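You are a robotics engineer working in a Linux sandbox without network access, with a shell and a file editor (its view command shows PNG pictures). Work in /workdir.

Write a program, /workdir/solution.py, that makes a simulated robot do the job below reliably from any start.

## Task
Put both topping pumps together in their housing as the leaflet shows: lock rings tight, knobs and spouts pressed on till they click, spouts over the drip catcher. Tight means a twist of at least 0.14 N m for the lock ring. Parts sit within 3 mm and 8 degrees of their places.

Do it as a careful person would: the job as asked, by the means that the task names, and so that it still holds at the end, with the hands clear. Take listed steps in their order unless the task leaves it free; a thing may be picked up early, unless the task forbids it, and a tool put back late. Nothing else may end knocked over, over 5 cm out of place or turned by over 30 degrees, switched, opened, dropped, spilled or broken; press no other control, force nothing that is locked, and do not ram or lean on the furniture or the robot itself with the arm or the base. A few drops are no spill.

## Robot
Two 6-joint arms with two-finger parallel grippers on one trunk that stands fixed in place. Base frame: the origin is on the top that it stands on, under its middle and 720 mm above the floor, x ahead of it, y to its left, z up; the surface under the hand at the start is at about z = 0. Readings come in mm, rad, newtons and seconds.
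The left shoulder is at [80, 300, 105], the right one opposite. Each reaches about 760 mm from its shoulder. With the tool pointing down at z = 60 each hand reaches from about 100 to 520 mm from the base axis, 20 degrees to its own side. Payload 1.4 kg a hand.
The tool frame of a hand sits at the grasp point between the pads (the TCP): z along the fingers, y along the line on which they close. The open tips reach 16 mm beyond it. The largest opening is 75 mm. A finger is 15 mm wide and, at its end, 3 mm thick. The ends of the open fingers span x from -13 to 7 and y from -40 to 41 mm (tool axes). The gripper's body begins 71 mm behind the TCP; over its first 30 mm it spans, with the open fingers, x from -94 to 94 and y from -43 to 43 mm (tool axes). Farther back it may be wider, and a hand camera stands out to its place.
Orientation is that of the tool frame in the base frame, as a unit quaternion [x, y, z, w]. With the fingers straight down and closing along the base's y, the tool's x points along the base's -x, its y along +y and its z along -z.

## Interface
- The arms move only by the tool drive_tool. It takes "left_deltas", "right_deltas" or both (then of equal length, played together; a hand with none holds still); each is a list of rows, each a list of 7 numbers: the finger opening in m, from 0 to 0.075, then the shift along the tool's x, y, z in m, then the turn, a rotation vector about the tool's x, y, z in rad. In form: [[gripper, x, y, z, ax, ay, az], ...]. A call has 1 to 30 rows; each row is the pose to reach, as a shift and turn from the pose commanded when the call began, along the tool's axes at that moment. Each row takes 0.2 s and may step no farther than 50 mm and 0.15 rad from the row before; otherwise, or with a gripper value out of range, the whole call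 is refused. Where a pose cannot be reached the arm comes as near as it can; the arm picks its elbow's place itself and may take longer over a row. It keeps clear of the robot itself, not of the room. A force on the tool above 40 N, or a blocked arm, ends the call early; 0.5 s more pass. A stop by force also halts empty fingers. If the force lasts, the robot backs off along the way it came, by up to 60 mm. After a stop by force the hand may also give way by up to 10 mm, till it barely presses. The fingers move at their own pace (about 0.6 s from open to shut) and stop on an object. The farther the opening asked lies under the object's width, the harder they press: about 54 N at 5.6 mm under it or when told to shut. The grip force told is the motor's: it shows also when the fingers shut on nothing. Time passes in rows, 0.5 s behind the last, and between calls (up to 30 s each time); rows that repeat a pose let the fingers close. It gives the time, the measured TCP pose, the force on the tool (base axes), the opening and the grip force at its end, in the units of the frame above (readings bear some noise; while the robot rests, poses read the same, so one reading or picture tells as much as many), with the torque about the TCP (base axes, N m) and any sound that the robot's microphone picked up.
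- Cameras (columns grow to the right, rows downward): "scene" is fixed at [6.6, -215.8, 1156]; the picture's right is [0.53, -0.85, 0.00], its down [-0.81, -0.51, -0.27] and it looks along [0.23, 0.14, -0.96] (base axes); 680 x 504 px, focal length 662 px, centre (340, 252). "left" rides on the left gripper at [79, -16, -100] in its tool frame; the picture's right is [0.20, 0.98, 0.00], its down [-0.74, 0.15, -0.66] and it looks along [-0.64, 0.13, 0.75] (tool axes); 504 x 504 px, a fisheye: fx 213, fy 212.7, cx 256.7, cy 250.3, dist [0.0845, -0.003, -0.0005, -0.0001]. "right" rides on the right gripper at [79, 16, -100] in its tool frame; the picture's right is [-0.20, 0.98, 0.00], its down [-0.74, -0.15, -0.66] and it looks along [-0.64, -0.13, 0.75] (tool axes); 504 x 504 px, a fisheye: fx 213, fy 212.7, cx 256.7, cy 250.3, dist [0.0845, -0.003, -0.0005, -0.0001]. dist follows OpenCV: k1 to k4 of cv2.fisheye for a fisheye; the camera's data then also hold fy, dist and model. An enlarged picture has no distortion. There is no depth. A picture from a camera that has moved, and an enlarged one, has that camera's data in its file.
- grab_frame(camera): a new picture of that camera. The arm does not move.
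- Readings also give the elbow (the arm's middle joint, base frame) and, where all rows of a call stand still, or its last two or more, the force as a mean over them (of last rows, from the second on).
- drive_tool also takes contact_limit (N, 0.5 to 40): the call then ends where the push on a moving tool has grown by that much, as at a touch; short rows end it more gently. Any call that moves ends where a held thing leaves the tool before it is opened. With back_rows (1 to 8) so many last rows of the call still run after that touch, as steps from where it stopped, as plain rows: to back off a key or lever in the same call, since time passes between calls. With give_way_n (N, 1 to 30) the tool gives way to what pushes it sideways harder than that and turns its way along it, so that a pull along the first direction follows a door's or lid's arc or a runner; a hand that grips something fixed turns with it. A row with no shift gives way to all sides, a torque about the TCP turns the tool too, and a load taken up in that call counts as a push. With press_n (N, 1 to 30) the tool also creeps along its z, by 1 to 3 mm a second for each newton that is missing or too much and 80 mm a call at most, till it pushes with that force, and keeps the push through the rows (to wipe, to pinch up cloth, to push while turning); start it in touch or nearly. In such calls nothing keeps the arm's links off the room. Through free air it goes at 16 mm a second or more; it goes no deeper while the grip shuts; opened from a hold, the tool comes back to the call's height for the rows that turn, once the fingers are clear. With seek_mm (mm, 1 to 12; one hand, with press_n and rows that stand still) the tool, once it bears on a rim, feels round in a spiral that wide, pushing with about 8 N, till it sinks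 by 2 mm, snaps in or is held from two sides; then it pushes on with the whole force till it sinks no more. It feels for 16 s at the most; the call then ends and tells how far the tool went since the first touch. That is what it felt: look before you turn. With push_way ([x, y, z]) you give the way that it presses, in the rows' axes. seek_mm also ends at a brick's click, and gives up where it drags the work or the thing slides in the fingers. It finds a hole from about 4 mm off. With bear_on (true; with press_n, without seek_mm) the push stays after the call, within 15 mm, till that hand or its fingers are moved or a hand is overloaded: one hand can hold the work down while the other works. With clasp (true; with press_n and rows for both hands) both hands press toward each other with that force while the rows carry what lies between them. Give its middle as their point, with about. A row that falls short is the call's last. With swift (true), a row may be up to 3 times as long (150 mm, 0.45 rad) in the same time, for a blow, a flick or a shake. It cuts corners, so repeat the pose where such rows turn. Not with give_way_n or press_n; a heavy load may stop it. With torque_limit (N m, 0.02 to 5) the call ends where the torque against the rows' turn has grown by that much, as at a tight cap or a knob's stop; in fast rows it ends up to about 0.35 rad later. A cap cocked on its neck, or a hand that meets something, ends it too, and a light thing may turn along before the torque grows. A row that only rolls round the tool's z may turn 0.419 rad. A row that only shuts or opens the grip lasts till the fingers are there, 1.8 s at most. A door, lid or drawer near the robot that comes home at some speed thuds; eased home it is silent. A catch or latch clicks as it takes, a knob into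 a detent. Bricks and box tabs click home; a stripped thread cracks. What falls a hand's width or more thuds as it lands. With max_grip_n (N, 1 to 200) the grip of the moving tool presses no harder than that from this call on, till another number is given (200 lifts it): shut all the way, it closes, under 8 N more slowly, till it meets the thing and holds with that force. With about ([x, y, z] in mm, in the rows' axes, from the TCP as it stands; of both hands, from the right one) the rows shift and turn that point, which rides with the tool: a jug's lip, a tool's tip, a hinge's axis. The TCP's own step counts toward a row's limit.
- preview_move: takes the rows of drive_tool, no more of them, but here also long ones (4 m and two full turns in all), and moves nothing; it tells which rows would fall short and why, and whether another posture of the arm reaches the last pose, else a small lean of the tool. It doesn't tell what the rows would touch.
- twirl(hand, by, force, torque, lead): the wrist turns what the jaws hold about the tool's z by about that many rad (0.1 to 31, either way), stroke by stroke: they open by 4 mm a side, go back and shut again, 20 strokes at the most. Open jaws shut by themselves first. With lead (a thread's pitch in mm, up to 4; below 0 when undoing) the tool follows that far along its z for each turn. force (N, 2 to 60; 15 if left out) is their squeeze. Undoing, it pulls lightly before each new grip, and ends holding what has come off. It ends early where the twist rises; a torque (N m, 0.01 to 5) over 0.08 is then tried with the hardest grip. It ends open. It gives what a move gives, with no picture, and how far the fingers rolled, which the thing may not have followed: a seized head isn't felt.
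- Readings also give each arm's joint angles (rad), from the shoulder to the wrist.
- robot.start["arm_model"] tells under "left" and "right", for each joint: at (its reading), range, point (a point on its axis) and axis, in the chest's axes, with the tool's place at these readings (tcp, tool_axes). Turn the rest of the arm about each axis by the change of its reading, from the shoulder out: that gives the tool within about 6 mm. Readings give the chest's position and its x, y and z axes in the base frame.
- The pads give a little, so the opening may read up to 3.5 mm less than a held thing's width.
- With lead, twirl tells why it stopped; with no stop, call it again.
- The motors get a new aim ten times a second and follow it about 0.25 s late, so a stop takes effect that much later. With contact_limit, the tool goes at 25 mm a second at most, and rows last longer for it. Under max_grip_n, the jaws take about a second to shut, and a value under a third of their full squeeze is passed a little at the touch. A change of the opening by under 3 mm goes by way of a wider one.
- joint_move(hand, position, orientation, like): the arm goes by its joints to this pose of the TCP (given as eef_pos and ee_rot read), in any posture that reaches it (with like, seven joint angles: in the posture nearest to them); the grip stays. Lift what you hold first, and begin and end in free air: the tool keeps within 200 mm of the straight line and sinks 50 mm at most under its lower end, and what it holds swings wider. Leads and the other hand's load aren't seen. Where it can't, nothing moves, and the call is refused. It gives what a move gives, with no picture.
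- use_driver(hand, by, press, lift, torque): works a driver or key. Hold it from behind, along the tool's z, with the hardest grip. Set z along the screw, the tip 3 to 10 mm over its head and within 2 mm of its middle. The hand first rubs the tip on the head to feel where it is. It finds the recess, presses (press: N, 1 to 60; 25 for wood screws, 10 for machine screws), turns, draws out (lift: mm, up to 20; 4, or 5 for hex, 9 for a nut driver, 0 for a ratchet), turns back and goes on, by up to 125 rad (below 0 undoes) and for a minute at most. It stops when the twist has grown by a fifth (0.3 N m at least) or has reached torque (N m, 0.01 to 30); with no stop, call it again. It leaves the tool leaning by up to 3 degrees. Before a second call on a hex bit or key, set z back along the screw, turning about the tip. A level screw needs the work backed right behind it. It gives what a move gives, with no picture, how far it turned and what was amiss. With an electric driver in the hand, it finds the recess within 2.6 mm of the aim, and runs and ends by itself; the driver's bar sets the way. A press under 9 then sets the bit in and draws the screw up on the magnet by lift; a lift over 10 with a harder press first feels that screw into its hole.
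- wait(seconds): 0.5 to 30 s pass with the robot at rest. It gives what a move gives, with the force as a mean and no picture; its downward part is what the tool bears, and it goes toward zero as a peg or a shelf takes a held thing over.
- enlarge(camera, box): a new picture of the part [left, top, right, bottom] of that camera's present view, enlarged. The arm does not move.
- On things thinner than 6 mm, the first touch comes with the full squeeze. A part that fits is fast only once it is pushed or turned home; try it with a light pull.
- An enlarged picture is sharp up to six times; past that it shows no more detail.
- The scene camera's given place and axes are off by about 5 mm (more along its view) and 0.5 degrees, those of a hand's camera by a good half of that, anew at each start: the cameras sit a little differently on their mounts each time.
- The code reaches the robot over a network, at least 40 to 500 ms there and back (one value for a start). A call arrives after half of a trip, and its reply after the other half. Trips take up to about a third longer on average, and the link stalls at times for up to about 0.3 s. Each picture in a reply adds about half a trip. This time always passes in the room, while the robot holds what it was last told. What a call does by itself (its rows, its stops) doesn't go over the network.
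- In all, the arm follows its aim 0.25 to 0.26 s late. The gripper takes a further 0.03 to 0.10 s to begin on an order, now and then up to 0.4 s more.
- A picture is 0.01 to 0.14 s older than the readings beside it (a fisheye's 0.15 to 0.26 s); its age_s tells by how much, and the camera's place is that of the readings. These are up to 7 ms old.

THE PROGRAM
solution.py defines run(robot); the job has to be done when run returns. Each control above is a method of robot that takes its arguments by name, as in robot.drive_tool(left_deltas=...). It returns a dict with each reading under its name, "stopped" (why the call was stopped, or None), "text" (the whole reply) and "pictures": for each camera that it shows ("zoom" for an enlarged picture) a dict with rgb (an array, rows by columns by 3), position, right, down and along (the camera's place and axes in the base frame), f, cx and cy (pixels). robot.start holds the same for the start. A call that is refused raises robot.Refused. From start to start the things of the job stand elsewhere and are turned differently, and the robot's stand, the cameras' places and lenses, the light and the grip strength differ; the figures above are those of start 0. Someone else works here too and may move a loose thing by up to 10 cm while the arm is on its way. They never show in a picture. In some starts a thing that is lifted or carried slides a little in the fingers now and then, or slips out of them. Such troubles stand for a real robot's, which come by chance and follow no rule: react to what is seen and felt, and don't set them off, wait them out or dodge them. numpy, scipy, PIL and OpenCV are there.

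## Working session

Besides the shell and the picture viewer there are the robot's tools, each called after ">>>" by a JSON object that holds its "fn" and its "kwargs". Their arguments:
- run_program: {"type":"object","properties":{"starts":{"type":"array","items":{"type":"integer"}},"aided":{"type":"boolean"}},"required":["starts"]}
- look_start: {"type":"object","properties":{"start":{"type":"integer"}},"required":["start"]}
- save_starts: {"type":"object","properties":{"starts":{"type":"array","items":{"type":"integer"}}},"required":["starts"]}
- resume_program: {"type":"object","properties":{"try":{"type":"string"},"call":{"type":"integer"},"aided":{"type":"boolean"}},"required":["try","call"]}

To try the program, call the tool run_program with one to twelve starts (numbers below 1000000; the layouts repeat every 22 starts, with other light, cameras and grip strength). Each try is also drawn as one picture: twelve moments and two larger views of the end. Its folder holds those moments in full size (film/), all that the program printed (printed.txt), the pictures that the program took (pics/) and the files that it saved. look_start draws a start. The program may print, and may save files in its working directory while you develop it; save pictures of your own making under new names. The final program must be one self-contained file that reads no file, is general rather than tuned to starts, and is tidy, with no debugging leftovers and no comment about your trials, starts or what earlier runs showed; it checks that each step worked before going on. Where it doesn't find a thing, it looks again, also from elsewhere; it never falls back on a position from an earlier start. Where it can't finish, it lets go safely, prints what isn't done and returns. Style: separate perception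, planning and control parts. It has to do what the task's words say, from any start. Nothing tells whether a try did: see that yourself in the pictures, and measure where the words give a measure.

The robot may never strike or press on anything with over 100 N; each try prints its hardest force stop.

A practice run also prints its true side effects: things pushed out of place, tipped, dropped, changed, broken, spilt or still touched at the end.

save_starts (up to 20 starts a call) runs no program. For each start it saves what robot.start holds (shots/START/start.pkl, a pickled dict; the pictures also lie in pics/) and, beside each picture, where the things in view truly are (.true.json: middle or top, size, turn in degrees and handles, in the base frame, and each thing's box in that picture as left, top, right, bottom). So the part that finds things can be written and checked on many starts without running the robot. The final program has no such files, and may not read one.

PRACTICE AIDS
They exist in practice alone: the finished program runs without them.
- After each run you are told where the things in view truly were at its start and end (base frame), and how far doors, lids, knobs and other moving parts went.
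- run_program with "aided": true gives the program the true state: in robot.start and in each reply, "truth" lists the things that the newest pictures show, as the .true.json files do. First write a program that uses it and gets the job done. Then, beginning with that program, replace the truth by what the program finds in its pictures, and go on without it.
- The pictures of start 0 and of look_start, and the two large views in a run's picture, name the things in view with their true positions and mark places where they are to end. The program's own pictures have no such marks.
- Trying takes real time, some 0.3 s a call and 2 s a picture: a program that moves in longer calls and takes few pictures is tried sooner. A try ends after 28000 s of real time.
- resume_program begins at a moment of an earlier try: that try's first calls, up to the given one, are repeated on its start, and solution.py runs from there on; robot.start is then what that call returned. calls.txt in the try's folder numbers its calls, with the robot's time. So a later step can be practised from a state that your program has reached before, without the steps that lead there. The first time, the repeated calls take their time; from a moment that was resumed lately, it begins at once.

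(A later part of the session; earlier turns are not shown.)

```bash
cd /workdir; sed -n 286,364p src/4_task.py; cat src/3_control.py
```

```text
            if attempt % 3 == 2:
                self.post_watcher(move.hand, [move.give, self.tool(move.hand)], move.place.mouth, anew=True)
        move.part.failed_grasps += (inv(move.part.in_hand),)
        raise Setback("it didn't go in")

    def set_down(self, move):
        self.travel_to(move.hand, shift(z=move.place.rise) @ move.give)
        if move.place.base:
            self.insert(move, move.place.rise, -1.5, feel_from=0)
        elif self.lower(move, move.place.rise, -1.5) > 16:
            self.back_off(move.hand)
            move.part.stopovers = ()
            raise Setback("something is in the way")
        self.let_go(move.part)
        self.back_off(move.hand)
        self.look(move.hand, move.part.middle)

    def hand_over(self, move):
        self.travel_to(move.hand, move.give)
        self.look(move.hand, move.place.pose[:3, 3])
        self.take(replace(move, hand=OTHER[move.hand], grasp=move.place.next_grasp, start_turn=np.eye(4)))


@dataclass
class Step:
    """One step of the leaflet."""
    kind: str
    base: str            # the kind of thing that the part goes into or onto
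    seat: tuple          # its place there; x is mirrored for the left pump
    stops: tuple         # heights above that place at which it is lined up
    drop: float = 0.0    # the height at which it is let go
    sides: tuple = (-1, 1)
    clicks: bool = False
    feel_from: int = len(ASIDES)   # the first attempt that feels round; a long part would swivel in the fingers
    play: float = 5.0    # how far aside of its place it may be seen


STEPS = [
    Step("jar", "housing", (51.7, 33, 12), (80,)),
    BODIES := Step("body", "jar", (0, 16, 14), (98, 18), feel_from=1),
    Step("ball", "body", (0, 0, 2), (126,), drop=120),
    Step("spring", "body", (0, 0, 8), (116,), drop=84, feel_from=5),
    Step("plunger", "body", (0, 0, 78), (46,), feel_from=4, play=14),
    Step("ring", "body", (0, 0, 108), (63, 14), play=10),
    Step("brown knob", "plunger", (0, 0, 74), (18,), sides=(-1,), clicks=True, feel_from=2),
    Step("red knob", "plunger", (0, 0, 74), (18,), sides=(1,), clicks=True, feel_from=2),
    SPOUTS := Step("spout", "body", (0, -54.3, 91.4), (19,), clicks=True, feel_from=0),
    Step("catcher", "housing", (0, -67.8, 9), (18,), sides=(0,)),
]
# The parts that go into the housing with a corner leading: that corner, and its way in legs.
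# Each point: how far it is beyond its place along x, y and z, and how steeply the part dips toward it along x and y.
LEAD_INS = {
    "jar": ((0, 55), [[(-6, -6, 77, 0, 0.13), (-6, -6, 63, 0, 0.13)], [(-6, 5, 62, 0, 0.13), (-6, 5, 59, 0, 0)],
                      [(-3, 2, 45, 0, 0), (4, 0, 36, 0, 0), (4, 0, 13, 0, 0)], [(0, 0, -1.5, 0, 0)]]),
    "catcher": ((90, 26), [[(-6, -5.5, 16, 0.04, 0.14), (-6, -5.5, 1, 0.04, 0.14)],
                           [(8, 7, 1, 0.04, 0.14), (7, 6, 0, 0.04, 0), (6, 4, -1, 0, -0.02), (0, 0, -1.5, 0, 0)]]),
}
THREAD = 4 * PI   # a ring turns this far till it is tight
TWIST = 0.2       # N m: it is tight when it withstands this twice in a row, each time with a fresh grip


class Assembly(Handler):
    """The leaflet's steps."""
    PATIENCE = 14   # setbacks for each part; for all together five times as many

    def __init__(self, robot):
        super().__init__(robot)
        self.fitted = {}   # (kind, side) -> the part
        self.setbacks = 0
        self.done = set()  # (kind, side) of those that are also tight, clicked home and turned right

    def open_sides(self, step):
        return [side for side in step.sides if (step.kind, side) not in self.fitted]

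    def place(self, step, side):
        base = self.fitted.get((step.base, side)) or self.world.all(step.base)[0]
        x, y, z = step.seat
        return Place(shift(side * x, y, z + step.drop), step.stops[0] - step.drop, base)



# ======================================================================================================
# CONTROL
# ======================================================================================================

class Setback(Exception):
    """A step didn't go as planned; it can be planned anew."""


class Rig:
    """The calls to the robot, in joint angles as they are read."""

    def __init__(self, robot):
        self.robot, self.reading = robot, robot.start
        self.aim = {hand: self.joints(hand) for hand in HANDS}   # what the motors were last told
        self.lag = {hand: np.zeros(6) for hand in HANDS}         # how far a loaded arm stays behind that
        self.opening = dict.fromkeys(HANDS, FULL_OPENING)
        self.sounds, self.slipped = [], False                    # since the last grip

    def joints(self, hand):
        return mirrored(hand, np.delete(self.reading[f"{hand}_joint angles"], 2) - [0, 0, 0, 0, PI / 2, 0])

    def width(self, hand):
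        return self.reading[f"{hand}_width"]

    def force(self, hand):
        return np.array(self.reading.get(f"{hand}_mean force", self.reading[f"{hand}_ft_force"]))

    def heard(self, *sounds):
        return any(sound in heard for heard in self.sounds for sound in sounds)

    def mount(self, hand):
        return inv(tool_pose(hand, self.joints(hand))) @ camera_pose(self.robot.start["pictures"][hand])

    def picture(self, camera, box=None):
        reply = self.robot.enlarge(camera=camera, box=box) if box else self.robot.grab_frame(camera=camera)
        return reply["pictures"]["zoom" if box else camera]

    def box_around(self, camera, point, size):
        """The part of a camera's view that shows so many mm around a point in its axes, or None."""
        picture = self.robot.start["pictures"][camera]
        if not in_picture(picture, point, 8):
            return None
        for half in range(126, 41, -2):
            centre = pixels_of(picture, point).clip(half, np.array(picture["rgb"].shape[1::-1]) - half)
            rays = rays_of(picture, centre + half * np.array([(-1, -1), (-1, 1), (1, -1), (1, 1)]))
            if np.ptp(rays[:, :2] / rays[:, 2:], axis=0).max() * point[Z] < size:
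                break
        return np.r_[centre - half, centre + half].astype(int).tolist()

    def drive(self, rows, **options):
        """Takes the hands through rows of joint angles. Gives why they were stopped, or None."""
        for at in range(0, len(next(iter(rows.values()))), 30):
            for hand, joints in rows.items():
                steps = to_step(inv(tool_pose(hand, self.aim[hand])) @ tool_pose(hand, joints[at:at + 30]))
                openings = np.full(len(steps), self.opening[hand])
                options[f"{hand}_deltas"] = np.c_[openings / 1000, steps[:, :3] / 1000, steps[:, 3:]].tolist()
            try:
                self.reading = self.robot.drive_tool(**options)
            except self.robot.Refused as refusal:
                raise Setback(f"a move was refused: {refusal}") from refusal
            stopped = self.reading["stopped"]
            self.sounds.append(str(self.reading.get("heard")))
            self.slipped |= "left the tool" in str(stopped)
            for hand, joints in rows.items():
                goal, short = joints[at:at + 30][-1], f"{hand} hand out of reach" in self.reading["text"]
                if short and not close_to(*tool_pose(hand, np.array([goal, self.joints(hand)])), 7, 0.06):
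                    stopped = stopped or "the arm fell short"
                self.aim[hand] = self.joints(hand) if stopped else goal
            if stopped:
                return stopped
        return None

    def follow(self, paths, speed, rest=0, **options):
        """Drives along paths of joint angles at so many mm a second on each leg, then rests for some rows."""
        timed = {}
        for hand, path in paths.items():
            fine = divided(np.vstack([self.aim[hand], path]), 10)
            tools = tool_pose(hand, fine)
            steps = to_step(inv(tools[:-1]) @ tools[1:])
            lengths = np.maximum(norm(steps[:, :3], axis=1), 340 * norm(steps[:, 3:], axis=1))
            timed[hand] = fine, np.r_[0, np.cumsum(lengths.reshape(-1, 10) / np.reshape(speed, (-1, 1)) + 1e-9)]
        count = int(max(times[-1] for _, times in timed.values()) / 0.2) + 2
        share = np.r_[np.arange(0.5, count - 1), count - 1, [count - 1] * rest] / (count - 1)
        return self.drive({hand: np.array([np.interp(share * times[-1], times, angles) for angles in fine.T]).T
                           for hand, (fine, times) in timed.items()}, **options)

    def move(self, paths, speed, weight=0.0, free=True):
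        """Moves along paths, making up for a load's weight. Unless free, the hand may end in touch."""
        lift = {hand: joint_give(hand, np.array(path), weight * UP) for hand, path in paths.items()}
        stopped = self.follow({hand: path + lift[hand] + self.lag[hand] for hand, path in paths.items()}, speed, rest=1)
        if stopped:
            raise Setback(stopped)
        for hand in paths if free else ():
            behind = self.aim[hand] - lift[hand][-1] - self.joints(hand)
            if weight:
                self.lag[hand] += 0.7 * (behind.clip(-0.06, 0.06) - self.lag[hand])
            else:
                self.aim[hand] = self.aim[hand] - 0.7 * behind

    def push(self, hand, joints, force, speed=40, **options):
        """Aims so that the hand, standing at these joint angles, presses straight down with this force."""
        return self.follow({hand: joints + joint_give(hand, joints, -force * UP)}, speed, rest=2, **options)

    def seek(self, hand, down):
        """Feels round for a hole under the held part; down is given in the tool's axes."""
        if not self.drive({hand: self.aim[hand][None]}, press_n=5, seek_mm=5, push_way=down.tolist()):
            self.aim[hand] = self.joints(hand)
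            self.push(hand, self.aim[hand], 6, speed=6, contact_limit=0.5)   # only a stop tells where the aim is
        self.lag[hand] = np.zeros(6)

    def grip(self, hand, squeeze):
        self.opening[hand], self.slipped, self.sounds = 0.0, False, []
        self.drive({hand: self.aim[hand][None]}, max_grip_n=squeeze)
        return self.width(hand)

    def relax(self, hand):
        """Stops pressing, so that the hand won't spring when it lets go."""
        self.lag[hand] = np.zeros(6)
        self.follow({hand: self.joints(hand)}, 80)

    def open(self, hand, opening):
        """Opens the fingers, but only as far as they go without pressing on anything."""
        self.opening[hand], self.lag[hand] = float(opening), np.zeros(6)
        self.drive({hand: self.aim[hand][None]})
        if self.width(hand) < opening - 5:
            self.opening[hand] = max(self.width(hand) - 3.5, 0.0)
            self.drive({hand: self.aim[hand][None]})
```

```bash
cd /workdir; sed -n 1,330p src/2_planning.py
```

```text
# ======================================================================================================
# PLANNING
# ======================================================================================================

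# The arm as balls (x, y, z, radius). Those far from the fingertips are swollen, as their place is less sure.
FINGER = np.array([(x, y, z, r) for z, y, r, xs in [
    (14, 1.5, 2.5, (-4.5, 4.5)), (6, 2, 3, (-12, -4, 4.5)), (-3, 2.7, 4, (-19, -8, 4)), (-13, 4, 6, (-27, -12, 3)),
    (-25, 6, 8.5, (-36, -17, 1)), (-38, 9, 12, (-49, -25, -1)), (-54, 12, 16, (-60, -32, -4)), (-58, 12, 16, (-85,))]
    for x in xs])
PALM = np.array([(x, y, -78, 19) for x in (-82, -56, -31, -6) for y in (-31, 0, 31)] + [(-82, 0, -98, 23)]
                + [(-44, 0, z, 36) for z in (-110, -140, -170)])
CAMERA = np.array([(86, 17, -108, 26), (55, 13, -113, 18), (28, 10, -116, 18), (2, 7, -119, 18)])
LIMBS = {3: np.array([(-45, 0, 74, 39), (-80, 0, 74, 41), (-45, 0, 30, 42), (0, 0, 0, 46)]),
         2: np.array([(-60, 0, z, 42) for z in (200, 160, 120, 80)] + [(-55, 0, 25, 58), (0, 0, 0, 60)]),
         1: np.array([(0, 0, z, 44) for z in (205, 160, 115)] + [(0, 0, 65, 52)])}
LIMB_BALLS = sum(len(balls) for balls in LIMBS.values())
# The stand and the arms' feet, with the berth that the robot insists on.
STAND = np.array([post(53, 0, 35), post(48, 35, 105), post(28, 105, 250, x=-12), post(44, 250, 700, x=-35)]
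                 + [block(14, 106, y - 113, y + 113, 0, 60, 40) for y in (-300, 300)])
SHOULDERS = np.array([post(57, 55, 160, 65, y) for y in (-300, 300)])
FOOT_PLATES = np.array([block(25, 95, y - 100, y + 100, -100, 100) for y in (-300, 300)])
POINTING_DOWN = turn(Y, PI)
STAND_OFF = 55.0   # the hand comes and leaves along its fingers for this far
BRUSH = 1.5        # the fingertips may brush what is under them
RING_WIDTH = 47.0
ARC_STEP = PI / 24
# Ever wider searches for a path: how many postures, how far flung, the berth, and how fast that grows from the ends.
PATH_SEARCHES = ((60, 0.25, 25, 0.25), (150, 0.5, 20, 0.15), (300, 0.9, 14, 0.06))


def opening_for(width):
    return np.minimum(width + 11, FULL_OPENING)


def moved_balls(pose, balls):
    centres = carry(pose, balls[..., :3])
    return np.concatenate([centres, np.broadcast_to(balls[..., 3:], centres.shape[:-1] + (1,))], -1)


def finger_balls(opening):
    finger = FINGER + np.multiply.outer(opening, [[0, 0.5, 0, 0]])
    return np.concatenate([finger, finger * [1, -1, 1, 1]], -2)


def least_gap(balls, others):
    apart = np.sqrt(abs((balls[..., None, :3] ** 2).sum(-1) + (others[..., None, :, :3] ** 2).sum(-1)
                        - 2 * balls[..., :3] @ np.swapaxes(others[..., :3], -1, -2)))
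    return (apart - balls[..., 3:] - others[..., None, :, 3]).min((-1, -2))


def swept_balls(hand, tool, openings, ways):
    """The hand at some openings, and at some distances on its way to a tool pose."""
    balls = np.vstack([*finger_balls(np.array(openings)), PALM, CAMERA * [1, MIRROR[hand], 1, 1]])
    return moved_balls(tool @ shift(z=-np.array(ways)), balls).reshape(-1, 4)


@cache
def outline_balls(kind):
    """Small balls on a thing's outline, to keep it clear while it is carried."""
    rims = SHAPES[kind].hull.reshape(-1, 2, 16, 3)
    rims = np.concatenate(np.linspace(rims, np.roll(rims, 1, 2), 30), 2)
    points, kept = np.vstack([rims[:, 1], *np.linspace(rims[:, 0], rims[:, 1], 9)]).reshape(-1, 3), []
    while len(points):
        kept.append(points[0])
        points = points[norm(points - points[0], axis=1) > 7 + SHAPES[kind].radius / 20]
    return np.c_[kept, np.full(len(kept), 2.0)]


def likeness(poses, others, distance):
    """About how many of the other poses each pose resembles."""
    return sum(np.exp(-((to_step(inv(other) @ poses) / np.repeat([distance, 0.4], 3)) ** 2).sum(1))
               for other in others if len(poses))


def shortest_way(lengths, clear, checks):
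    """The nodes on a short way from node 0 to node 1, or None. An edge is checked only when a best way uses it."""
    parents, queue = {}, [(0.0, 0.0, 0, 0)]
    while queue and checks and 1 not in parents:
        _, so_far, node, parent = heapq.heappop(queue)
        if node in parents:
            continue
        checks -= 1
        if node == 0 or clear(parent, node):
            parents[node] = parent
            for after in set(range(len(lengths))) - set(parents):
                way = so_far + lengths[node, after]
                heapq.heappush(queue, (way + 1.5 * lengths[after, 1] - 9 * (after == 1), way, after, node))
    if 1 not in parents:
        return None
    order = [1]
    while order[0]:
        order.insert(0, parents[order[0]])
    return order


class Space:
    """The room that one arm has: among the things, the robot's stand and the other arm."""
    FAR = 40.0

    def __init__(self, world, hand, other_postures=(), without=(), daring=0.0):
        self.hand, self.model, self.daring = hand, world.cameras[hand], daring
        self.bodies = [(np.eye(4), shrunk(STAND[i:j], daring)) for i, j in ((0, 4), (4, 5), (5, 6))]
        self.bodies += [(np.eye(4), solid[None]) for solid in SHOULDERS]
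        self.bodies += [(inv(thing.pose), thing.shape.solids) for thing in world.things
                        if not thing.hand and thing not in without]
        for joints in other_postures:
            load = next((thing for thing in world.things if thing.hand == OTHER[hand]), None)
            balls = Space(world, OTHER[hand]).balls(joints, FULL_OPENING, load)
            self.bodies.append((np.eye(4), np.array([post(r + 5, z - r - 5, z + r + 5, x, y) for x, y, z, r in balls
                                                     if not 2.5 < r < 16])))

    def balls(self, joints, opening, load=None):
        links = self.model.links(joints)
        groups = [finger_balls(opening), CAMERA * [1, MIRROR[self.hand], 1, 1], PALM]
        if load is not None:
            groups.insert(0, moved_balls(load.in_hand, outline_balls(load.kind)))
        return np.concatenate([moved_balls(links[-1], balls) for balls in groups]
                              + [moved_balls(links[i], balls) for i, balls in LIMBS.items()], -2)

    def gaps(self, balls):
        """For each ball the gap to the nearest obstacle but the table, up to FAR."""
        flat = balls.reshape(-1, 4)
        gap = np.full(len(flat), self.FAR)
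        for to_body, solids in self.bodies:
            low, high = (solids[:, :3] - solids[:, 3:6]).min(0), (solids[:, :3] + solids[:, 3:6]).max(0)
            points = to_body[:3, :3] @ flat[:, :3].T + to_body[:3, 3:]
            near = np.flatnonzero(np.maximum(low[:, None] - points, points - high[:, None]).max(0) < flat[:, 3] + gap)
            gap[near] = np.minimum(gap[near], solid_distance(points.T[near], solids) - flat[near, 3])
        return gap.reshape(balls.shape[:-1])

    def clearances(self, joints, opening, load=None):
        """For each row of joint angles the least gap at the fingertips and the load, and that of all the rest."""
        balls = self.balls(joints, opening, load)
        small = balls[:, :-2, 3] < 5
        balls[:, :-2, Z] += BRUSH * small
        gap = np.minimum(self.gaps(balls[:, :-2]), balls[:, :-2, Z] - balls[:, :-2, 3])
        from_itself = least_gap(balls[:, :-LIMB_BALLS], balls[:, -8:]) + 5
        return np.where(small, gap, self.FAR).min(1), np.minimum(np.where(small, self.FAR, gap).min(1), from_itself)

    def clearance(self, joints, opening, load=None):
        return np.minimum(*self.clearances(joints, opening, load))

    def roomiest_opening(self, tool, width):
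        """The opening with which the fingers, on their way to a tool pose, keep farthest from everything."""
        openings = opening_for(width + np.arange(0, 17, 4))
        tools = tool @ shift(z=-np.arange(0, STAND_OFF, 12))
        balls = moved_balls(tools[:, None], finger_balls(openings))
        gaps = np.minimum(self.gaps(balls), balls[..., Z] - balls[..., 3] + 2)
        return float(openings[np.argmin(np.exp(-gaps / 2).sum((0, 2)) - 1e-6 * openings)])

    def rate(self, stages, openings):
        """The cost of each candidate, inf where it fails. Each stage holds one tool pose for each candidate."""
        strain, solutions = np.zeros(len(openings)), []
        for tools in stages:
            alive = np.flatnonzero(np.isfinite(strain))
            joints = np.zeros((len(strain), 6))
            joints[alive] = found = self.model.solve(tools[alive])
            room = np.nan_to_num(np.minimum(found[:, 2] - 0.45, 1.3 - abs(found[:, 4]))) / 2
            room = np.minimum(room, joint_room(self.hand, found))
            solutions.append(joints)
            room[abs(joints - solutions[0])[alive].max(1) > 1.2] = 0
            strain[alive] = np.maximum(strain[alive], np.where(room > 0.04, 3 * np.exp(-room.clip(0) / 0.08), np.inf))
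        gaps = np.full((2, len(strain)), self.FAR)
        for joints in solutions:
            alive = np.flatnonzero(np.isfinite(strain) & (gaps.min(0) > -self.daring))
            if len(alive):
                gaps[:, alive] = np.minimum(gaps[:, alive], self.clearances(joints[alive], openings[alive]))
        crowding = [2, 4] @ np.exp(-gaps.clip(-10) / [[1.5], [3.5]])
        return np.where(gaps.min(0) > -self.daring, strain + crowding, np.inf)

    def access(self, poses, grasps, rise, stand_off, shunned):
        """For each grasp the cost of reaching a part at the best of some poses that look alike, and that pose."""
        tools = (poses @ grasps["pose"][:, None]).reshape(-1, 4, 4)
        tips = carry(tools, finger_balls(grasps["width"].repeat(len(poses)))[:, [0, 1, len(FINGER), len(FINGER) + 1], :3])
        hopeful = (tools[:, Z, Z] < 0.2) & (tips[..., Z].min(1) > 2.5 - BRUSH)
        hopeful[hopeful] = joint_room(self.hand, solve_joints(self.hand, tools[hopeful])) > -0.08
        cost = np.full(len(tools), np.inf)
        tools, openings = tools[hopeful], opening_for(grasps["width"]).repeat(len(poses))[hopeful]
        stages = [tools, shift(z=rise) @ tools, tools @ shift(z=-stand_off), tools @ shift(z=-stand_off / 2),
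                  shift(z=rise / 2) @ tools]
        low_camera = (1 - tools[:, Z, :3] @ (CAMERA[0, :3] * [1, 0, 1]) / 75).clip(0)
        cost[hopeful] = self.rate(stages, openings) + 0.8 * (PI - lean(tools)) ** 2 + 1.5 * low_camera
        cost[hopeful] += 10 * likeness(tools, shunned, 15) + 2 * abs(tools[:, Z, Y]).clip(0, 0.35)
        cost = cost.reshape(len(grasps), len(poses))
        return cost.min(1), cost.argmin(1)

    def path(self, start, goal, opening, load, random):
        """Joint angles to pass from start to goal, or None. What an end seems to reach into counts as that much smaller."""
        balls = self.balls(np.array([start, goal]), opening, load)[:, :-2].reshape(-1, 4)
        depths = [(balls[:, 3] - solid_distance(carry(to_body, balls[:, :3]), solids)).max() for to_body, solids in self.bodies]
        self.bodies = [(to_body, shrunk(solids, max(0, depth + 1))) for (to_body, solids), depth in zip(self.bodies, depths)]
        if (path := self.open_path(start, goal, opening, load, random, PATH_SEARCHES[:2])) is None:
            leaving, entering = [self.escape(end, opening, load, random) for end in (start, goal)]
            if (path := self.open_path(leaving[-1], entering[-1], opening, load, random, PATH_SEARCHES)) is not None:
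                return self.eased(np.vstack([*leaving, *path[1:-1], *entering[::-1]]), opening, load, random)
        return path

    def eased(self, path, opening, load, random):
        """The path drawn taut, and away from what is nearest to it."""
        for i in np.tile(np.arange(1, len(path) - 1), 8):
            steps = random.normal(size=(12, 6)) * np.outer(np.linspace(0, 1, 12), np.repeat([4, 0.02], 3))
            tries = self.model.solve(nudged(self.model.links(path[i])[-1], steps))
            tries = tries[joint_room(self.hand, tries) > min(0.05, joint_room(self.hand, path[i])) - 0.005]
            tries = np.vstack([tries, path[i - 1:i + 2].mean(0)])
            legs = np.array([tries, (tries + path[i - 1]) / 2, (tries + path[i + 1]) / 2])
            gaps = self.clearance(legs.reshape(-1, 6), opening, load).reshape(3, -1)
            path[i] = tries[np.argmin(np.exp(-gaps / 4).sum(0) + 2 * norm(legs - tries, axis=2).clip(0, 0.2).sum(0))]
        return path

    def escape(self, joints, opening, load, random):
        """Postures that lead out of a tight spot in small steps, each toward more room."""
        chains, least = np.array([[joints]]), self.clearance(joints[None], opening, load)[0] - 1.5
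        while len(chains[0]) < 16 and self.clearance(chains[0, -1:], opening, load)[0] < 25:
            parents = chains[random.integers(len(chains), size=250)]
            steps = unit(random.normal(size=(len(parents), 6))) * np.repeat([18, 0.08], 3)
            ends = self.model.solve(nudged(self.model.links(parents[:, -1])[-1], steps))
            good = joint_room(self.hand, ends) > min(0.05, joint_room(self.hand, joints))
            good[good] = self.clearance(ends[good], opening, load) > least
            if not good.any():
                break
            balls = self.balls(ends[good], opening, load)[:, :-2]
            crowding = np.exp(-np.minimum(self.gaps(balls), balls[..., Z] - balls[..., 3]) / 10).sum(1)
            gone = norm(balls - self.balls(joints, opening, load)[:-2], axis=2).mean(1)
            chains = np.concatenate([parents, ends[:, None]], 1)[good][np.argsort(np.log(crowding) - gone / 150)[:12]]
        return chains[0]

    def open_path(self, start, goal, opening, load, random, searches):
        """A path of a few straight legs, by a wide berth if there is one; or None."""
        ends = np.array([start, goal])
        end_gaps, tools = self.clearance(ends, opening, load), self.model.links(ends)[-1]
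        retreats = [shift(z=up) @ tools @ shift(z=-back)
                    for up, back in ((0, 40), (40, 0), (30, 30), (0, 90), (90, 0), (70, 70))]

        def clear(i, j):
            reach = self.balls(np.linspace(nodes[i], nodes[j], 5), opening, load)
            length = norm(np.diff(reach, axis=0), axis=-1).sum(0).max()
            t = np.linspace(0, 1, int(length / 14) + 3)
            needed = np.full(len(t), berth)
            for node, way in ((i, t), (j, 1 - t)):
                if node < 2:
                    needed = np.minimum(needed, min(end_gaps[node] - 1.5, 0.8 * end_gaps[node]) + flare * length * way)
            return (self.clearance(nodes[i] + np.outer(t, nodes[j] - nodes[i]), opening, load) > needed).all()

        for count, spread, berth, flare in searches:
            t = random.uniform(-0.3, 1.3, (count, 1)).clip(0, 1)
            vias = start + t * (goal - start) + random.normal(0, spread, (count, 6)) * random.random((count, 1))
            vias[:, 1] -= random.uniform(0, 2 * spread, count)
            sidesteps = [shift(*way) @ tools for way in random.uniform([-110, -110, 0], [110, 110, 60], (count // 12, 3))]
            vias = np.vstack([self.model.solve(np.vstack(retreats + sidesteps)), vias])
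            vias = vias.clip(*(JOINT_RANGE[self.hand] + [[0.06], [-0.06]]))
            vias = vias[self.at_ease(vias) & (abs(solve_joints(self.hand, tool_pose(self.hand, vias)) - vias).max(1) < 1e-3)]
            nodes = np.vstack([ends, vias[self.clearance(vias, opening, load) > berth]])
            order = shortest_way(norm((nodes[:, None] - nodes) * [1.3, 1.3, 1.1, 1, 1, 1], axis=-1) + 0.15, clear, 2 * count)
            if order:
                return nodes[order]
        return None

    def at_ease(self, joints):
        return (joint_room(self.hand, joints) > 0.05) & (joints[:, 2] > 0.5) & (abs(joints[:, 4]) < 1.2)

    def viewpoints(self, point, distances, random, count=8000):
        """Joint angles from which the hand's camera sees a point past the fingers, and the camera's places."""
        ways = (turn(Z, random.uniform(-PI, PI, count)) @ turn(Y, PI - np.arccos(random.uniform(0.2, 1, count)))
                @ turn(Z, random.uniform(-PI, PI, count)))
        cameras = (shift(*point) @ ways @ shift(z=-random.uniform(*distances, count))
                   @ turn(Y, random.uniform(-0.5, 0.5, count)) @ turn(X, -random.uniform(0.3, 0.65, count)))
        cameras = cameras[self.at_ease(solve_joints(self.hand, cameras @ inv(self.model.mount)))][:400]
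        joints = self.model.solve(cameras @ inv(self.model.mount))
        good = self.at_ease(joints)
        good[good] = self.clearance(joints[good], FULL_OPENING) > 28
        return joints[good], cameras[good, :3, 3]

    def sight(self, cameras, point):
        """For each camera's place, how free its line of sight to the point is: the least gap, as an angle."""
        ways = np.arange(30, 400, 12)
        spots = point + unit(cameras - point)[:, None] * ways[:, None]
        return (self.gaps(np.concatenate([spots, 0 * spots[..., :1]], -1)) / ways.clip(0, 130)).min(1)


@dataclass
class Handling:
    """How a kind of part is gripped."""
    grips: list      # each: poses in the part (the fingers close along y and may tilt about it), width, cost
    backs: tuple     # how far the TCP may stay behind such a point
    squeeze: float   # N
    weight: float    # N
    holder: tuple = None   # where it stands on the right board for a new grip, and how deep
    topples: bool = False  # it can't be stood on the table


def round_about(point, count):
    return shift(*point) @ turn(Z, np.arange(count) * 2 * PI / count)


ACROSS = turn(Z, PI / 2)
KNOB = Handling([(shift(z=18), 36, 0), (shift(z=5), 18, 0.5)], (0, 4, 8, 11), 50, 0.2)
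HANDLING = {
    "jar": Handling([(shift(0, y, 86) @ ACROSS, 58, abs(y) / 40) for y in (-30, 0, 30)]
                    + [(round_about((28, y, 88), 2) @ ACROSS, 2.2, 1.5 + abs(y) / 40) for y in (-25, 0, 25)]
                    + [(round_about((0, 54, 88), 2), 2.2, 2.5)], (0,), 50, 0.8),
    "body": Handling([(round_about((0, 0, 104), 16), 33.5, 0)]
                     + [(round_about((0, y, 89), 2) @ ACROSS, 62, 1.5) for y in (-45, -14, 20)]
                     + [(round_about((0, 0, z), 8), 33.5, 1) for z in (20, 62)],
                     (1, 6), 50, 2.0, holder=(-48, 91, 8, 22), topples=True),
    "ball": Handling([(shift(z=8), 16, 0)], (9, 10.5, 12, 13.3), 20, 0.15),
    "spring": Handling([(shift(z=z), 23.5, (58 - z) / 30) for z in (58, 45)], (0, 7, 11), 20, 0.1),
    "plunger": Handling([(shift(z=z), 10, (70 - z) / 30) for z in (70, 55, 30)] + [(shift(z=6), 25, 1.5)],
                        (0, 9, 11.5, 13.5), 35, 0.4),
    "ring": Handling([(shift(z=9), 46, 0)], (4, 7, 10, 13), 35, 0.2),
    "brown knob": KNOB,
    "red knob": KNOB,
    "spout": Handling([(round_about((0, 0, 22.5), 24), 17, 0), (round_about((0, 0, 34), 12), 12, 0.5)]
                      + [(shift(0, -18, 48.3) @ turn(Y, roll) @ round_about((0, 0, 0), 2) @ ACROSS, 12, 0.3 + 2.5 * roll ** 2)
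                         for roll in (0, 0.25, -0.25, 0.5, -0.5, 0.8, -0.8, 1.6, -1.6)]
                      + [(shift(0, -44, 48.3) @ turn(Y, roll) @ round_about((0, 0, 0), 2) @ ACROSS, 12, 7)
                         for roll in (1.6, -1.6)],
                      (2, 9, 11, 12.5), 54, 0.5, holder=(88, -48, 10, 10)),
    "catcher": Handling([(shift(x, y, 12) @ ACROSS, 39, abs(x) / 70) for x in range(-72, 73, 18) for y in (-13, -6, 0, 6, 13)]
                        + [(shift(x, 0, 12), 52, abs(x) / 70) for x in (-78, -40, 0, 40, 78)],
                        (8, 11), 50, 1.0),
}
GRASP = np.dtype([("pose", float, (4, 4)), ("width", float), ("cost", float)])


@cache
def grasps_for(kind):
    """All tool poses, in the part's frame, at which only the pads meet it."""
    handling, found = HANDLING[kind], []
    tilts = np.radians([0, 10, 20, 30, 38, 45, 52, 60, 75, 90, 105, 120, 128, 135, 142, 150, 165, 180])
    tilts = np.zeros(1) if kind == "ball" else np.r_[tilts, -tilts[1:-1]]
```

```bash
cd /workdir; sed -n 331,623p src/2_planning.py
```

```text
    for frames, width, cost in handling.grips:
        balls = np.vstack([finger_balls(width + 9), PALM, CAMERA * [1, 0, 1, 1.2]])
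        balls = np.vstack([balls - (0, 0, way, 0) for way in (0, 12, 25, 40)])
        for back in handling.backs:
            for tool in (frames.reshape(-1, 1, 4, 4) @ turn(Y, tilts) @ POINTING_DOWN @ shift(z=-back)).reshape(-1, 4, 4):
                if (solid_distance(carry(tool, balls[:, :3]), SHAPES[kind].solids) > balls[:, 3]).all():
                    found.append((tool, width, cost + (back / 13) ** 3))
    return np.array(found, GRASP)


@cache
def alike(kind):
    """The turns that leave a part looking the same."""
    shape = SHAPES[kind]
    turns, tilts = round_about((0, 0, 0), shape.symmetry or 24), turn(Y, np.array([0, PI][:1 + (kind == "spring")]))
    if kind == "ball":
        tilts = turn(Y, np.radians([0, -12, 12, -22, 22, -31, 32, -39, -47]))[:, None] @ turn(X, np.radians([0, 10, -10, 19, -19]))
    middle = shift(z=shape.middle[Z])
    return (turns[:, None] @ middle @ tilts.reshape(-1, 4, 4) @ inv(middle)).reshape(-1, 4, 4)


@dataclass(eq=False)
class Place:
    """Where a part is let go: on the table, on the thing that it is fitted to, or in the other hand."""
    offset: np.ndarray
    rise: float = LIFT   # it comes straight down from this far above
    base: Thing = None
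    cost: float = 0.0
    next_grasp: np.void = None   # with which the other hand takes it

    @property
    def pose(self):
        return self.base.pose @ self.offset if self.base else self.offset

    @property
    def mouth(self):
        """Where the part first meets what it goes onto."""
        return self.pose[:3, 3] + (self.base.shape.hull[:, Z].max() - self.offset[Z, 3] if self.base else LIFT) * UP


@dataclass
class Move:
    """One hand takes a part and lets go of it at a place."""
    part: Thing
    hand: str
    grasp: np.void
    start_turn: np.ndarray   # which of the poses that look alike is meant, where it lies
    place: Place
    end_turn: np.ndarray     # and at the place

    @property
    def take(self):
        return self.part.pose @ self.start_turn @ self.grasp["pose"]

    @property
    def give(self):
        return self.place.pose @ self.end_turn @ (inv(self.part.in_hand) if self.part.hand else self.grasp["pose"])


class Route:
    """The ways to bring one part to one of its places, with stopovers for a new grip where need be."""
    MOVE_COST, HAND_OVER_COST = 4.0, 3.0

    def __init__(self, world, part, places, daring, without=None):
        self.world, self.part, self.goals = world, part, len(places)
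        self.spaces = [Space(world, hand, without=[part, without], daring=daring) for hand in HANDS]
        self.grasps = grasps_for(part.kind)
        if part.hand:
            self.grasps = np.append(self.grasps, np.array([(inv(part.in_hand), part.width, 0)], GRASP))
        self.places, self.costs, self.turns = [], [], []
        for place in [Place(part.pose, way_out(part)[Z]), *places, *part.stopovers, *self.holders()]:
            self.add(place)
        if part.hand:
            self.costs[0][:], self.turns[0][:] = np.inf, 0
            self.costs[0][HANDS.index(part.hand), -1] = 0

    def holders(self):
        """The free holders on the boards, in which the part stands upright for a new grip."""
        holder = HANDLING[self.part.kind].holder
        for kind, side in (("left board", -1), ("right board", 1)) if holder else ():
            for board in self.world.all(kind):
                space = Space(self.world, "left", without=[self.part, board])
                for offset in round_about((side * holder[X], holder[Y], holder[Z]), 8):
                    if space.gaps(moved_balls(board.pose @ offset, outline_balls(self.part.kind))).min() > 6:
                        yield Place(offset, holder[3] + 11, board, 0.5 + (offset[X, X] < 0.9))

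    def add(self, place, useful=None):
        costs, turns = np.full((2, len(self.grasps)), np.inf), np.zeros((2, len(self.grasps)), int)
        stand_off = STAND_OFF / (2 if 0 < len(self.places) <= self.goals else 1)
        poses, shunned = place.pose @ alike(self.part.kind), self.part.failed_takes * (not self.places)
        for i, space in enumerate(self.spaces):
            some = slice(None) if useful is None else useful[i]
            costs[i, some], turns[i, some] = space.access(poses, self.grasps[some], place.rise, stand_off, shunned)
        if place.base:
            costs += 6 * likeness(self.grasps["pose"], self.part.failed_grasps, 8)
        self.places.append(place)
        self.costs.append(costs + place.cost + self.grasps["cost"] / 2)
        self.turns.append(turns)

    def add_set_downs(self, count, random, all_grasps, as_held=False):
        """Adds free spots on the table or a board; unless all_grasps, only for the grasps of the two ends."""
        useful = None if all_grasps else np.isfinite(self.costs[:1 + self.goals]).any(0)
        shape, space = self.part.shape, self.spaces[0]
        centre = np.median([thing.middle[Y] for thing in self.world.things if thing.shape.flat])
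        for _ in range(150 * count):
            up = shape.rests[random.integers(len(shape.rests)) * (random.random() < 0.7)]
            laid_down = up[Z] < min(self.part.pose[Z, Z] - 0.6, shape.rests[0, Z])
            if as_held:
                up = self.part.pose[Z, :3]
            elif up[Z] > 0.9 if HANDLING[self.part.kind].topples else laid_down:
                continue
            spot = random.uniform([110, -150], [500, 150]) + [0, random.choice([0, 0, centre, self.part.middle[Y]])]
            pose = shift(*spot) @ turn(Z, random.uniform(-PI, PI)) @ levelling(up) @ shift(*-shape.middle)
            hull = carry(pose, shape.hull)
            foot = hull[hull[:, Z] < hull[:, Z].min() + 12]
            floor = self.world.floor(np.vstack([foot + (x, y, 0) for x in (-10, 10) for y in (-10, 10)]))
            pose = shift(z=floor[0] - hull[:, Z].min()) @ pose
            outline = moved_balls(pose, outline_balls(self.part.kind))
            outline[:, Z] = outline[:, Z].clip(floor[0] + 16)
            if np.ptp(floor) == 0 and floor[0] < 20 and abs(spot[Y] - centre) < 430 and space.gaps(outline).min() > 13:
                self.add(Place(pose, cost=1.5 * (shape.symmetry == 0 and abs(up[Z]) < 0.5) + 3 * laid_down), useful)
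                count -= 1
            if not count:
                break

    def add_hand_overs(self, giver, random):
        """Adds places where one hand, with a grasp of the start, passes the part to the other, with one of a goal."""
        ends, pairs = [self.costs[0][giver], np.min(self.costs[1:1 + self.goals], axis=0)[1 - giver]], []
        for chance in np.linspace(0.3, 1.5, 40) if np.isfinite(ends).any(1).all() else ():
            picks = np.argmin(ends - chance * random.gumbel(size=np.shape(ends)), axis=1)
            grasps = self.grasps[picks]
            grasps["pose"][1] = random.choice(alike(self.part.kind)) @ grasps["pose"][1]
            swept = [[swept_balls(HANDS[hand], grasp["pose"], grasp["width"] + np.array([0, 12, 24]), ways)
                      for ways in ([0], [0, 20, 40])] for hand, grasp in zip((giver, 1 - giver), grasps)]
            gap = min(least_gap(swept[0][0], swept[1][1]), least_gap(swept[0][1], swept[1][0]))
            if gap > 5:
                crowding = 8 * np.exp(-gap / 6)
                pairs.append((ends[0][picks[0]] + ends[1][picks[1]] + crowding, crowding, picks, grasps))
        for _, crowding, picks, grasps in sorted(pairs, key=lambda pair: pair[0])[:3]:
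            pose, cost = self.meeting([self.spaces[giver], self.spaces[1 - giver]], grasps, random)
            self.places.append(Place(pose, 0.0, next_grasp=grasps[1]))
            self.costs.append(np.full_like(self.costs[0], np.inf))
            self.costs[-1][[giver, 1 - giver], picks] = (self.HAND_OVER_COST + cost + crowding + grasps["cost"]) / 2
            self.turns.append(0 * self.turns[0])

    def meeting(self, spaces, grasps, random, count=2000):
        """A pose of the part in the air at which two hands can have these grasps, and its cost."""
        poses = rigid(Rotation.random(count, random).as_matrix(), random.uniform([200, -130, 130], [450, 130, 380], (count, 3)))
        for space, grasp in zip(spaces, grasps):
            poses = poses[space.at_ease(solve_joints(space.hand, poses @ grasp["pose"]))]
        if not len(poses := poses[:30]):
            return np.eye(4), np.inf
        cost, arms = np.zeros(len(poses)), []
        for space, grasp in zip(spaces, grasps):
            tools = poses @ grasp["pose"]
            cost += 3 * space.rate([tools, tools @ shift(z=-STAND_OFF)], np.full(len(poses), FULL_OPENING))
            cost += 0.5 * (1 + (tools @ space.model.mount)[:, Z, Z])   # the cameras take their bearings from the table
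            arms.append(space.balls(space.model.solve(tools), FULL_OPENING))
        room = np.min([least_gap(arms[0], arms[1][:, -LIMB_BALLS:]), least_gap(arms[1], arms[0][:, -LIMB_BALLS:]),
                       spaces[0].gaps(moved_balls(poses, outline_balls(self.part.kind))).min(1)], axis=0)
        cost[room < 30] = np.inf
        return poses[cost.argmin()], cost.min()

    def hindrance(self):
        """The loose thing that is most in the hand's way where the part lies or where it is to go, or None."""
        def ends(route):
            return min(route.costs[0].min(), 60) + min(np.min(route.costs[1:1 + route.goals]), 60)
        places = self.places[:1 + self.goals]
        costs = {thing: ends(Route(self.world, self.part, places[1:], self.spaces[0].daring, thing))
                 for thing in self.world.things if not (thing.fitted or thing.shape.flat or thing is self.part)
                 and min(norm(thing.middle - place.mouth) for place in places) < 150 + thing.shape.radius}
        costs[None] = ends(self) - self.MOVE_COST
        return min(costs, key=costs.get)

    def best(self):
        """For each goal the cost of the cheapest way there, and the places on that way."""
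        costs = np.array(self.costs).reshape(len(self.costs), -1)
        edges = np.array([(row + costs).min(1) for row in costs]) + self.MOVE_COST
        edges[1:1 + self.goals] = np.inf
        total, ways = edges[0], [[i] for i in range(len(edges))]
        for _ in range(3):
            through = total[:, None] + edges
            ways = [ways[via] + [i] if through[via, i] < total[i] else ways[i] for i, via in enumerate(through.argmin(0))]
            total = np.minimum(total, through.min(0))
        return total[1:1 + self.goals], ways[1:1 + self.goals]

    def first_move(self, way):
        index, later = way[0], [self.places[i] for i in way[1:-1]]
        self.part.stopovers = tuple(place for place in later if place.next_grasp is None)
        hand, grasp = np.unravel_index(np.argmin(self.costs[0] + self.costs[index]), self.costs[0].shape)
        start, end = alike(self.part.kind)[[self.turns[0][hand, grasp], self.turns[index][hand, grasp]]]
        return Move(self.part, HANDS[hand], self.grasps[grasp], start, self.places[index], end)


def plan_move(world, parts, places, random):
    """The first move of the cheapest way to bring one of the parts to one of the places, or None.

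    The berth round the hand is cut down only as far as there is no other way."""
    for daring in (0, 2, 4, 7):
        routes = [Route(world, part, places, daring) for part in parts]
        for route in routes * (daring > 2):
            if not route.part.hand and (hindrance := route.hindrance()):
                spots = [place.mouth for place in route.places[:1 + route.goals]]
                if move := plan_set_down(world, hindrance, random, daring, away_from=spots):
                    return move
        hopeful = [route for route in routes if np.isfinite(route.costs[0]).any()]
        for effort, good_enough in enumerate((12, 15, 17, 20, 24, 28, 34, 60)):
            for route in hopeful * (effort > 0):
                route.add_set_downs(10, random, all_grasps=effort > 3)
                for giver in range(len(HANDS)):
                    route.add_hand_overs(giver, random)
            totals, ways = zip(*[route.best() for route in routes])
            totals = np.array(totals)
            left_over = totals[::-1, ::-1].clip(0, 16) if totals.shape == (2, 2) else 0
            part, place = np.unravel_index(np.argmin(1.1 * totals + left_over), totals.shape)
            if totals[part, place] < good_enough:
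                return routes[part].first_move(ways[part][place])
    return None


def plan_touch_up(world, part, place, daring):
    """A move that sets a part right where it sits, or None."""
    route = Route(world, part, [place], daring)
    return route.first_move([1]) if np.isfinite(route.costs[0] + route.costs[1]).any() else None


def way_out(part):
    """How far a part is slid and then lifted to come free. By an arm's foot plate it could catch, and there is little room."""
    hull = carry(part.pose, part.shape.hull)
    hull = hull[hull[:, Z] < max(25, hull[:, Z].min() + 1)]
    gap = solid_distance(hull, FOOT_PLATES).min()
    slides = 14 * round_about((0, 0, 0), 8)[:, :3, X] * (gap < 3)
    slide = max(slides, key=lambda slide: solid_distance(hull + slide, FOOT_PLATES).min())
    return slide + UP * (14 if gap < 40 and hull[:, Z].min() < 4 and HANDLING[part.kind].weight < 0.7 else part.lift)


def plan_set_down(world, part, random, daring, as_held=False, away_from=()):
    """A move that puts a part down anywhere safe, or None."""
    route = Route(world, part, [], daring)
    route.add_set_downs(40, random, False, as_held)
    costs = [(route.costs[0] + costs).min() + sum(max(0, 260 - norm(place.mouth - spot)) / 8 for spot in away_from)
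             for place, costs in zip(route.places, route.costs)][1:]
    return route.first_move([1 + np.argmin(costs)]) if np.isfinite(costs).any() else None


def plan_stroke(world, ring, daring):
    """A long, clear, clockwise turn of a ring: the hand, its poses about the ring, and at which one it can enter."""
    found, count = [], round(2 * PI / ARC_STEP)
    for hand in HANDS:
        space = Space(world, hand, without=[ring], daring=daring)
        for tilt in np.radians([0, 8, 16, 24, 32, -8, -16, -24]):
            grasps = turn(Z, -np.arange(count) * ARC_STEP) @ shift(z=9) @ turn(Y, tilt) @ POINTING_DOWN @ shift(z=-5)
            tools, openings = ring.pose @ grasps, np.full(count, opening_for(RING_WIDTH))
            clear = np.isfinite(space.rate([tools], openings))
            entry = space.rate([tools, tools @ shift(z=-STAND_OFF), tools @ shift(z=-STAND_OFF / 2)], openings)
            for first in np.flatnonzero(clear & ~np.roll(clear, 1)):
                arc = (first + np.arange(np.argmin(np.roll(clear, -first)))) % count
                worth = (min(len(arc), 22) - 2) * (1 - abs(tilt)) * (1 if np.isfinite(entry[arc].min()) else 0.3)
                found.append((worth, hand, grasps[arc], entry[arc].argmin()))
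    return max(found, key=lambda stroke: stroke[0])[1:] if found else None


def plan_looks(world, postures, hands, point, random):
    """Hands and their postures, the best first, for seeing a point freely and from a new side."""
    before, choices = [unit(view.pose[:3, 3] - point) for view in world.views if view.covers(point)], []
    for hand in hands:
        space = Space(world, hand, [postures[OTHER[hand]]])
        joints, cameras = space.viewpoints(point, (190, 330), random)
        ways = unit(cameras - point)
        cost = (np.max([ways @ way for way in before + [0 * UP]], axis=0) + 2 * (0.55 - ways[:, Z]).clip(0)
                - 5 * space.sight(cameras, point).clip(-0.3, 0.15) + 0.05 * norm(joints - postures[hand], axis=1))
        choices += [(cost[i], hand, joints[i]) for i in np.argsort(cost)[:3]]
    return [choice[1:] for choice in sorted(choices, key=lambda choice: choice[0])]


def plan_watch(world, hand, now, worker_postures, point, random, anew=False):
    """Postures, the best first, in which the idle hand is out of the way and sees a point from the side.

    The last of the worker's postures is the one that it has when it is watched. anew asks for another side than now."""
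    space, worker = Space(world, hand, worker_postures), world.cameras[OTHER[hand]]
    joints, cameras = space.viewpoints(point, (200, 520), random)
    camera_now = space.model.links(now)[-1] @ space.model.mount
    aim = unit(carry(inv(camera_now), point[None]))[0]
    if aim[Y] < -0.2 and aim[Z] > 0.68 and space.clearance(now[None], FULL_OPENING)[0] > 25:
        joints, cameras = np.vstack([joints, now]), np.vstack([cameras, camera_now[:3, 3]])
    ways = unit(cameras - point)
    workers_way = unit((worker.links(worker_postures[-1])[-1] @ worker.mount)[:3, 3] - point)
    free = Space(world, hand, worker_postures[-1:]).sight(cameras, point)
    effort = norm(joints - now, axis=1)
    cost = (norm(cameras - point, axis=1) / 300 + 3 * (ways @ workers_way) ** 2 + 4 * (ways[:, Z] - 0.5) ** 2
            - 6 * free.clip(-0.4, 0.25) + 0.25 * effort + 0.8 * (effort > 0)
            - space.clearance(joints, FULL_OPENING) / 25 + 5 * anew * (ways @ unit(camera_now[:3, 3] - point)).clip(0) ** 8)
    return joints[np.argsort(cost)[:4]]
```

```bash
cd /workdir; cat harness.py | head -80; grep -n "SETBACK\|plan <" runs/023_start139/log.txt | head -14 | cut -c1-200
```

```text
"dev harness: logs, checkpoints. cfg.json: until (kind or 'survey'), resume (checkpoint path), extra (module with go(job,W))"
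import sys,os,time,pickle,json,traceback,io,shutil,numpy as np
import sol
from sol import *
np.set_printoptions(suppress=True,linewidth=200,precision=1)
NAME={'housing':'pump housing','catcher':'drip catcher','jar':'pump jar','body':'pump body','ball':'valve ball','spring':'return spring','plunger':'plunger','ring':'lock ring','brown knob':'pump knob','red knob':'pump knob','spout':'spout'}
LOG=None;DEPTH=0;W=None;JOB=None
def log(*a): print(f'{W.n:4d} {W.t:6.1f}'+' '*DEPTH,*a,file=LOG,flush=True)
def slim(r):
    r=dict(r);r['pictures']={k:dict(p,rgb=cv2.imencode('.png',np.asarray(p['rgb']))[1].tobytes()) for k,p in r.get('pictures',{}).items()};return r
class Wrap:
    def __init__(s,robot,start=None,n=0):
        s._r=robot;s.Refused=robot.Refused;s.start=start or robot.start;s.n=n;s.t=0;s.f=open('calls.pkl','wb');s.truth=robot.start.get('truth') or []
        pickle.dump((n,'start',{},s.start),s.f)
    def __getattr__(s,name):
        def call(**kw):
            try: r=getattr(s._r,name)(**kw)
            except s.Refused as e: log('REFUSED',name,e);raise
            s.n+=1;s.t=r.get('time_s',s.t);pickle.dump((s.n,name,kw,slim(r)),s.f);s.f.flush()
            s.truth=r.get('truth') or []
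            if name not in('grab_frame','enlarge'):
                for h in HANDS:
                    if h+'_deltas' in kw or kw.get('hand')==h:
                        o={k:v for k,v in kw.items() if 'deltas' not in k}
                        snd=[l for l in r['text'].split('\n') if not l.startswith(('left_','right_','left joints allow','right joints allow','time_s','chest','truth')) and l.strip()]
                        log('.',h[0],len(kw.get(h+'_deltas',[])),o or '',np.array(r[h+'_eef_pos']),'F',np.array(r.get(h+'_mean force',r[h+'_ft_force'])),'T',r[h+'_ft_torque'],'w',r[h+'_width'],r['stopped'] or '',' | '.join(snd)[:300])
            return r
        return call
def true_of(t):
    c=[u for u in W.truth if u['name']==NAME.get(t.kind)]
    if c:
        u=min(c,key=lambda u:norm(u['centre']-t.middle))
        if norm(u['centre']-t.middle)<60: return u
def gauge(world):
    "planar motion that takes truth into the world frame"
    P=[(t.middle,np.array(u['centre'])) for t in world.things if not t.hand and t.kind!='spout' for u in [true_of(t)] if u]
    if len(P)<3: return np.eye(4)
    a,b=map(np.array,zip(*P));w=np.ones(len(a))
    for k in range(8):
        ma,mb=w@a/w.sum(),w@b/w.sum();A,B=a-ma,b-mb
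        G=shift(*ma[:2])@turn(Z,np.arctan2(w@(B[:,0]*A[:,1]-B[:,1]*A[:,0]),w@(A*B)[:,:2].sum(1)))@shift(*-mb[:2])
        w=1/(1+(norm(carry(G,b)-a,axis=1)/2)**2)
    return G
def errors(world,least=0):
    G=gauge(world);out=[]
    for t in world.things:
        u=true_of(t)
        if u:
            e=t.middle-carry(G,np.array([u['centre']]))[0];d=np.degrees(lean(t.pose))
            if t.hand or norm(e)>least: out.append(f"{'*'*bool(t.hand)}{t.kind} {e} {d:.0f}/{u['tilt']}")
        elif not least or t.hand: out.append(f"{t.kind} @{t.middle.round()} {np.degrees(lean(t.pose)):.0f}")
    return '; '.join(out)
def show(a):
    if isinstance(a,Move): return f"<{a.part.kind} {a.hand} from {a.part.middle.round()} to {a.place.pose[:3,3].round()} w{a.grasp['width']} g{a.grasp['pose'][:3,3]} gz{a.grasp['pose'][:3,2]} tilt {180-np.degrees(lean(a.take)):.0f}/{180-np.degrees(lean(a.give)):.0f}>"
    if isinstance(a,(Thing,Step)): return a.kind
    if isinstance(a,np.ndarray): return str(a[:3,3] if a.shape==(4,4) else a) if a.size<17 else '..'
    return str(a) if isinstance(a,(str,int,float,bool,np.number,np.bool_)) else '_'
class Saver(pickle.Pickler):
    def persistent_id(s,o):
        if isinstance(o,Wrap): return 'robot'
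        if isinstance(o,Detector): return 'det'
        if isinstance(o,np.ndarray) and o.dtype==np.uint8 and o.ndim==3: return o.shape
class Loader(pickle.Unpickler):
    def persistent_load(s,k): return W if k=='robot' else Detector() if k=='det' else np.broadcast_to(np.uint8(0),k)
def load(path): Assembly.setbacks=0;return Loader(open(path,'rb')).load()
def checkpoint(job): Saver(open(f'ck{W.n}.pkl','wb')).dump(job)
def trace(cls,name,before=None,after=None):
    f=getattr(cls,name,None)
    if not f: return
    def g(self,*a,**k):
        global DEPTH
        if before: before(self)
        log(name,*map(show,a));DEPTH+=1;t0=time.process_time()
        try: r=f(self,*a,**k)
        except Setback as e:
            if not getattr(e,'told',0): log('SETBACK',e);e.told=1
            raise
        finally: DEPTH-=1
        if after: after(self,r)
        if isinstance(r,(bool,np.bool_,float,str)) and r is not True: log('->',name,r)
24:  36   41.7  plan <jar left from [337. 593.  50.] to [250. 233.  12.] w2.2 g[28.  0. 88.] gz[ 0.   0.3 -0.9] tilt 20/20> 0.2s
65:  63   85.8  plan <jar right from [ 514. -121.   56.] to [253. 130.  12.] w2.2 g[ 0. 54. 88.] gz[ 0.5  0.  -0.9] tilt 27/30> 0.1s
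104:  86  121.2  plan <body left from [383. -31.  65.] to [234. 233.  26.] w33.5 g[  0.    3.  109.2] gz[-0.  -0.5 -0.9] tilt 30/30> 1.4s
149: 111  157.5  plan <body left from [270. 355.  65.] to [430. 369.   8.] w33.5 g[  0.8  -1.9 109.6] gz[-0.1  0.3 -0.9] tilt 20/20> 1.1s
187: 134  184.8  plan <body left from [418. 382.  65.] to [237. 129.  26.] w33.5 g[  2.8   1.1 109.2] gz[-0.5 -0.2 -0.9] tilt 30/30> 0.8s
205: 143  202.4   SETBACK stopped in row 6 (left hand): the held thing left the tool; the commanded pose is now the measured one
217: 150  207.1  plan <body left from [415. 382.  64.] to [237. 129.  26.] w33.5 g[  2.8   1.1 109.2] gz[-0.5 -0.2 -0.9] tilt 30/30> 0.8s
264: 178  239.9  plan <ball left from [433. 240.   8.] to [236. 129. 148.] w16.0 g[-0.   0.  18.5] gz[ 0.  0. -1.] tilt 0/22> 1.3s
299: 197  269.4  plan <ball left from [527. 526.   8.] to [234. 233. 148.] w16.0 g[-0.   0.  18.5] gz[ 0.  0. -1.] tilt 22/22> 0.3s
334: 216  293.8  plan <spring left from [377. 490.  43.] to [236. 128. 117.] w23.5 g[ 0.  0. 58.] gz[ 0.3  0.  -0.9] tilt 20/20> 1.3s
376: 243  324.7  plan <spring left from [244.  37.  44.] to [234. 233. 118.] w23.5 g[ 0.  0. 58.] gz[ 0.3  0.  -0.9] tilt 20/20> 0.5s
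417: 272  354.1  plan <plunger left from [ 182. -233.   42.] to [234. 234. 104.] w10.0 g[ 0.  0. 70.] gz[ 0.5  0.  -0.9] tilt 30/30> 1.2s
460: 298  391.6  plan <plunger right from [ 97. 192.  42.] to [236. 128. 104.] w10.0 g[-5.5  0.  77.1] gz[ 0.6  0.  -0.8] tilt 39/38> 0.5s
499: 320  424.4  plan <ring left from [116. 472.   9.] to [236. 129. 134.] w46.0 g[-3.4  0.  18.4] gz[ 0.3  0.  -0.9] tilt 20/20> 0.4s
```

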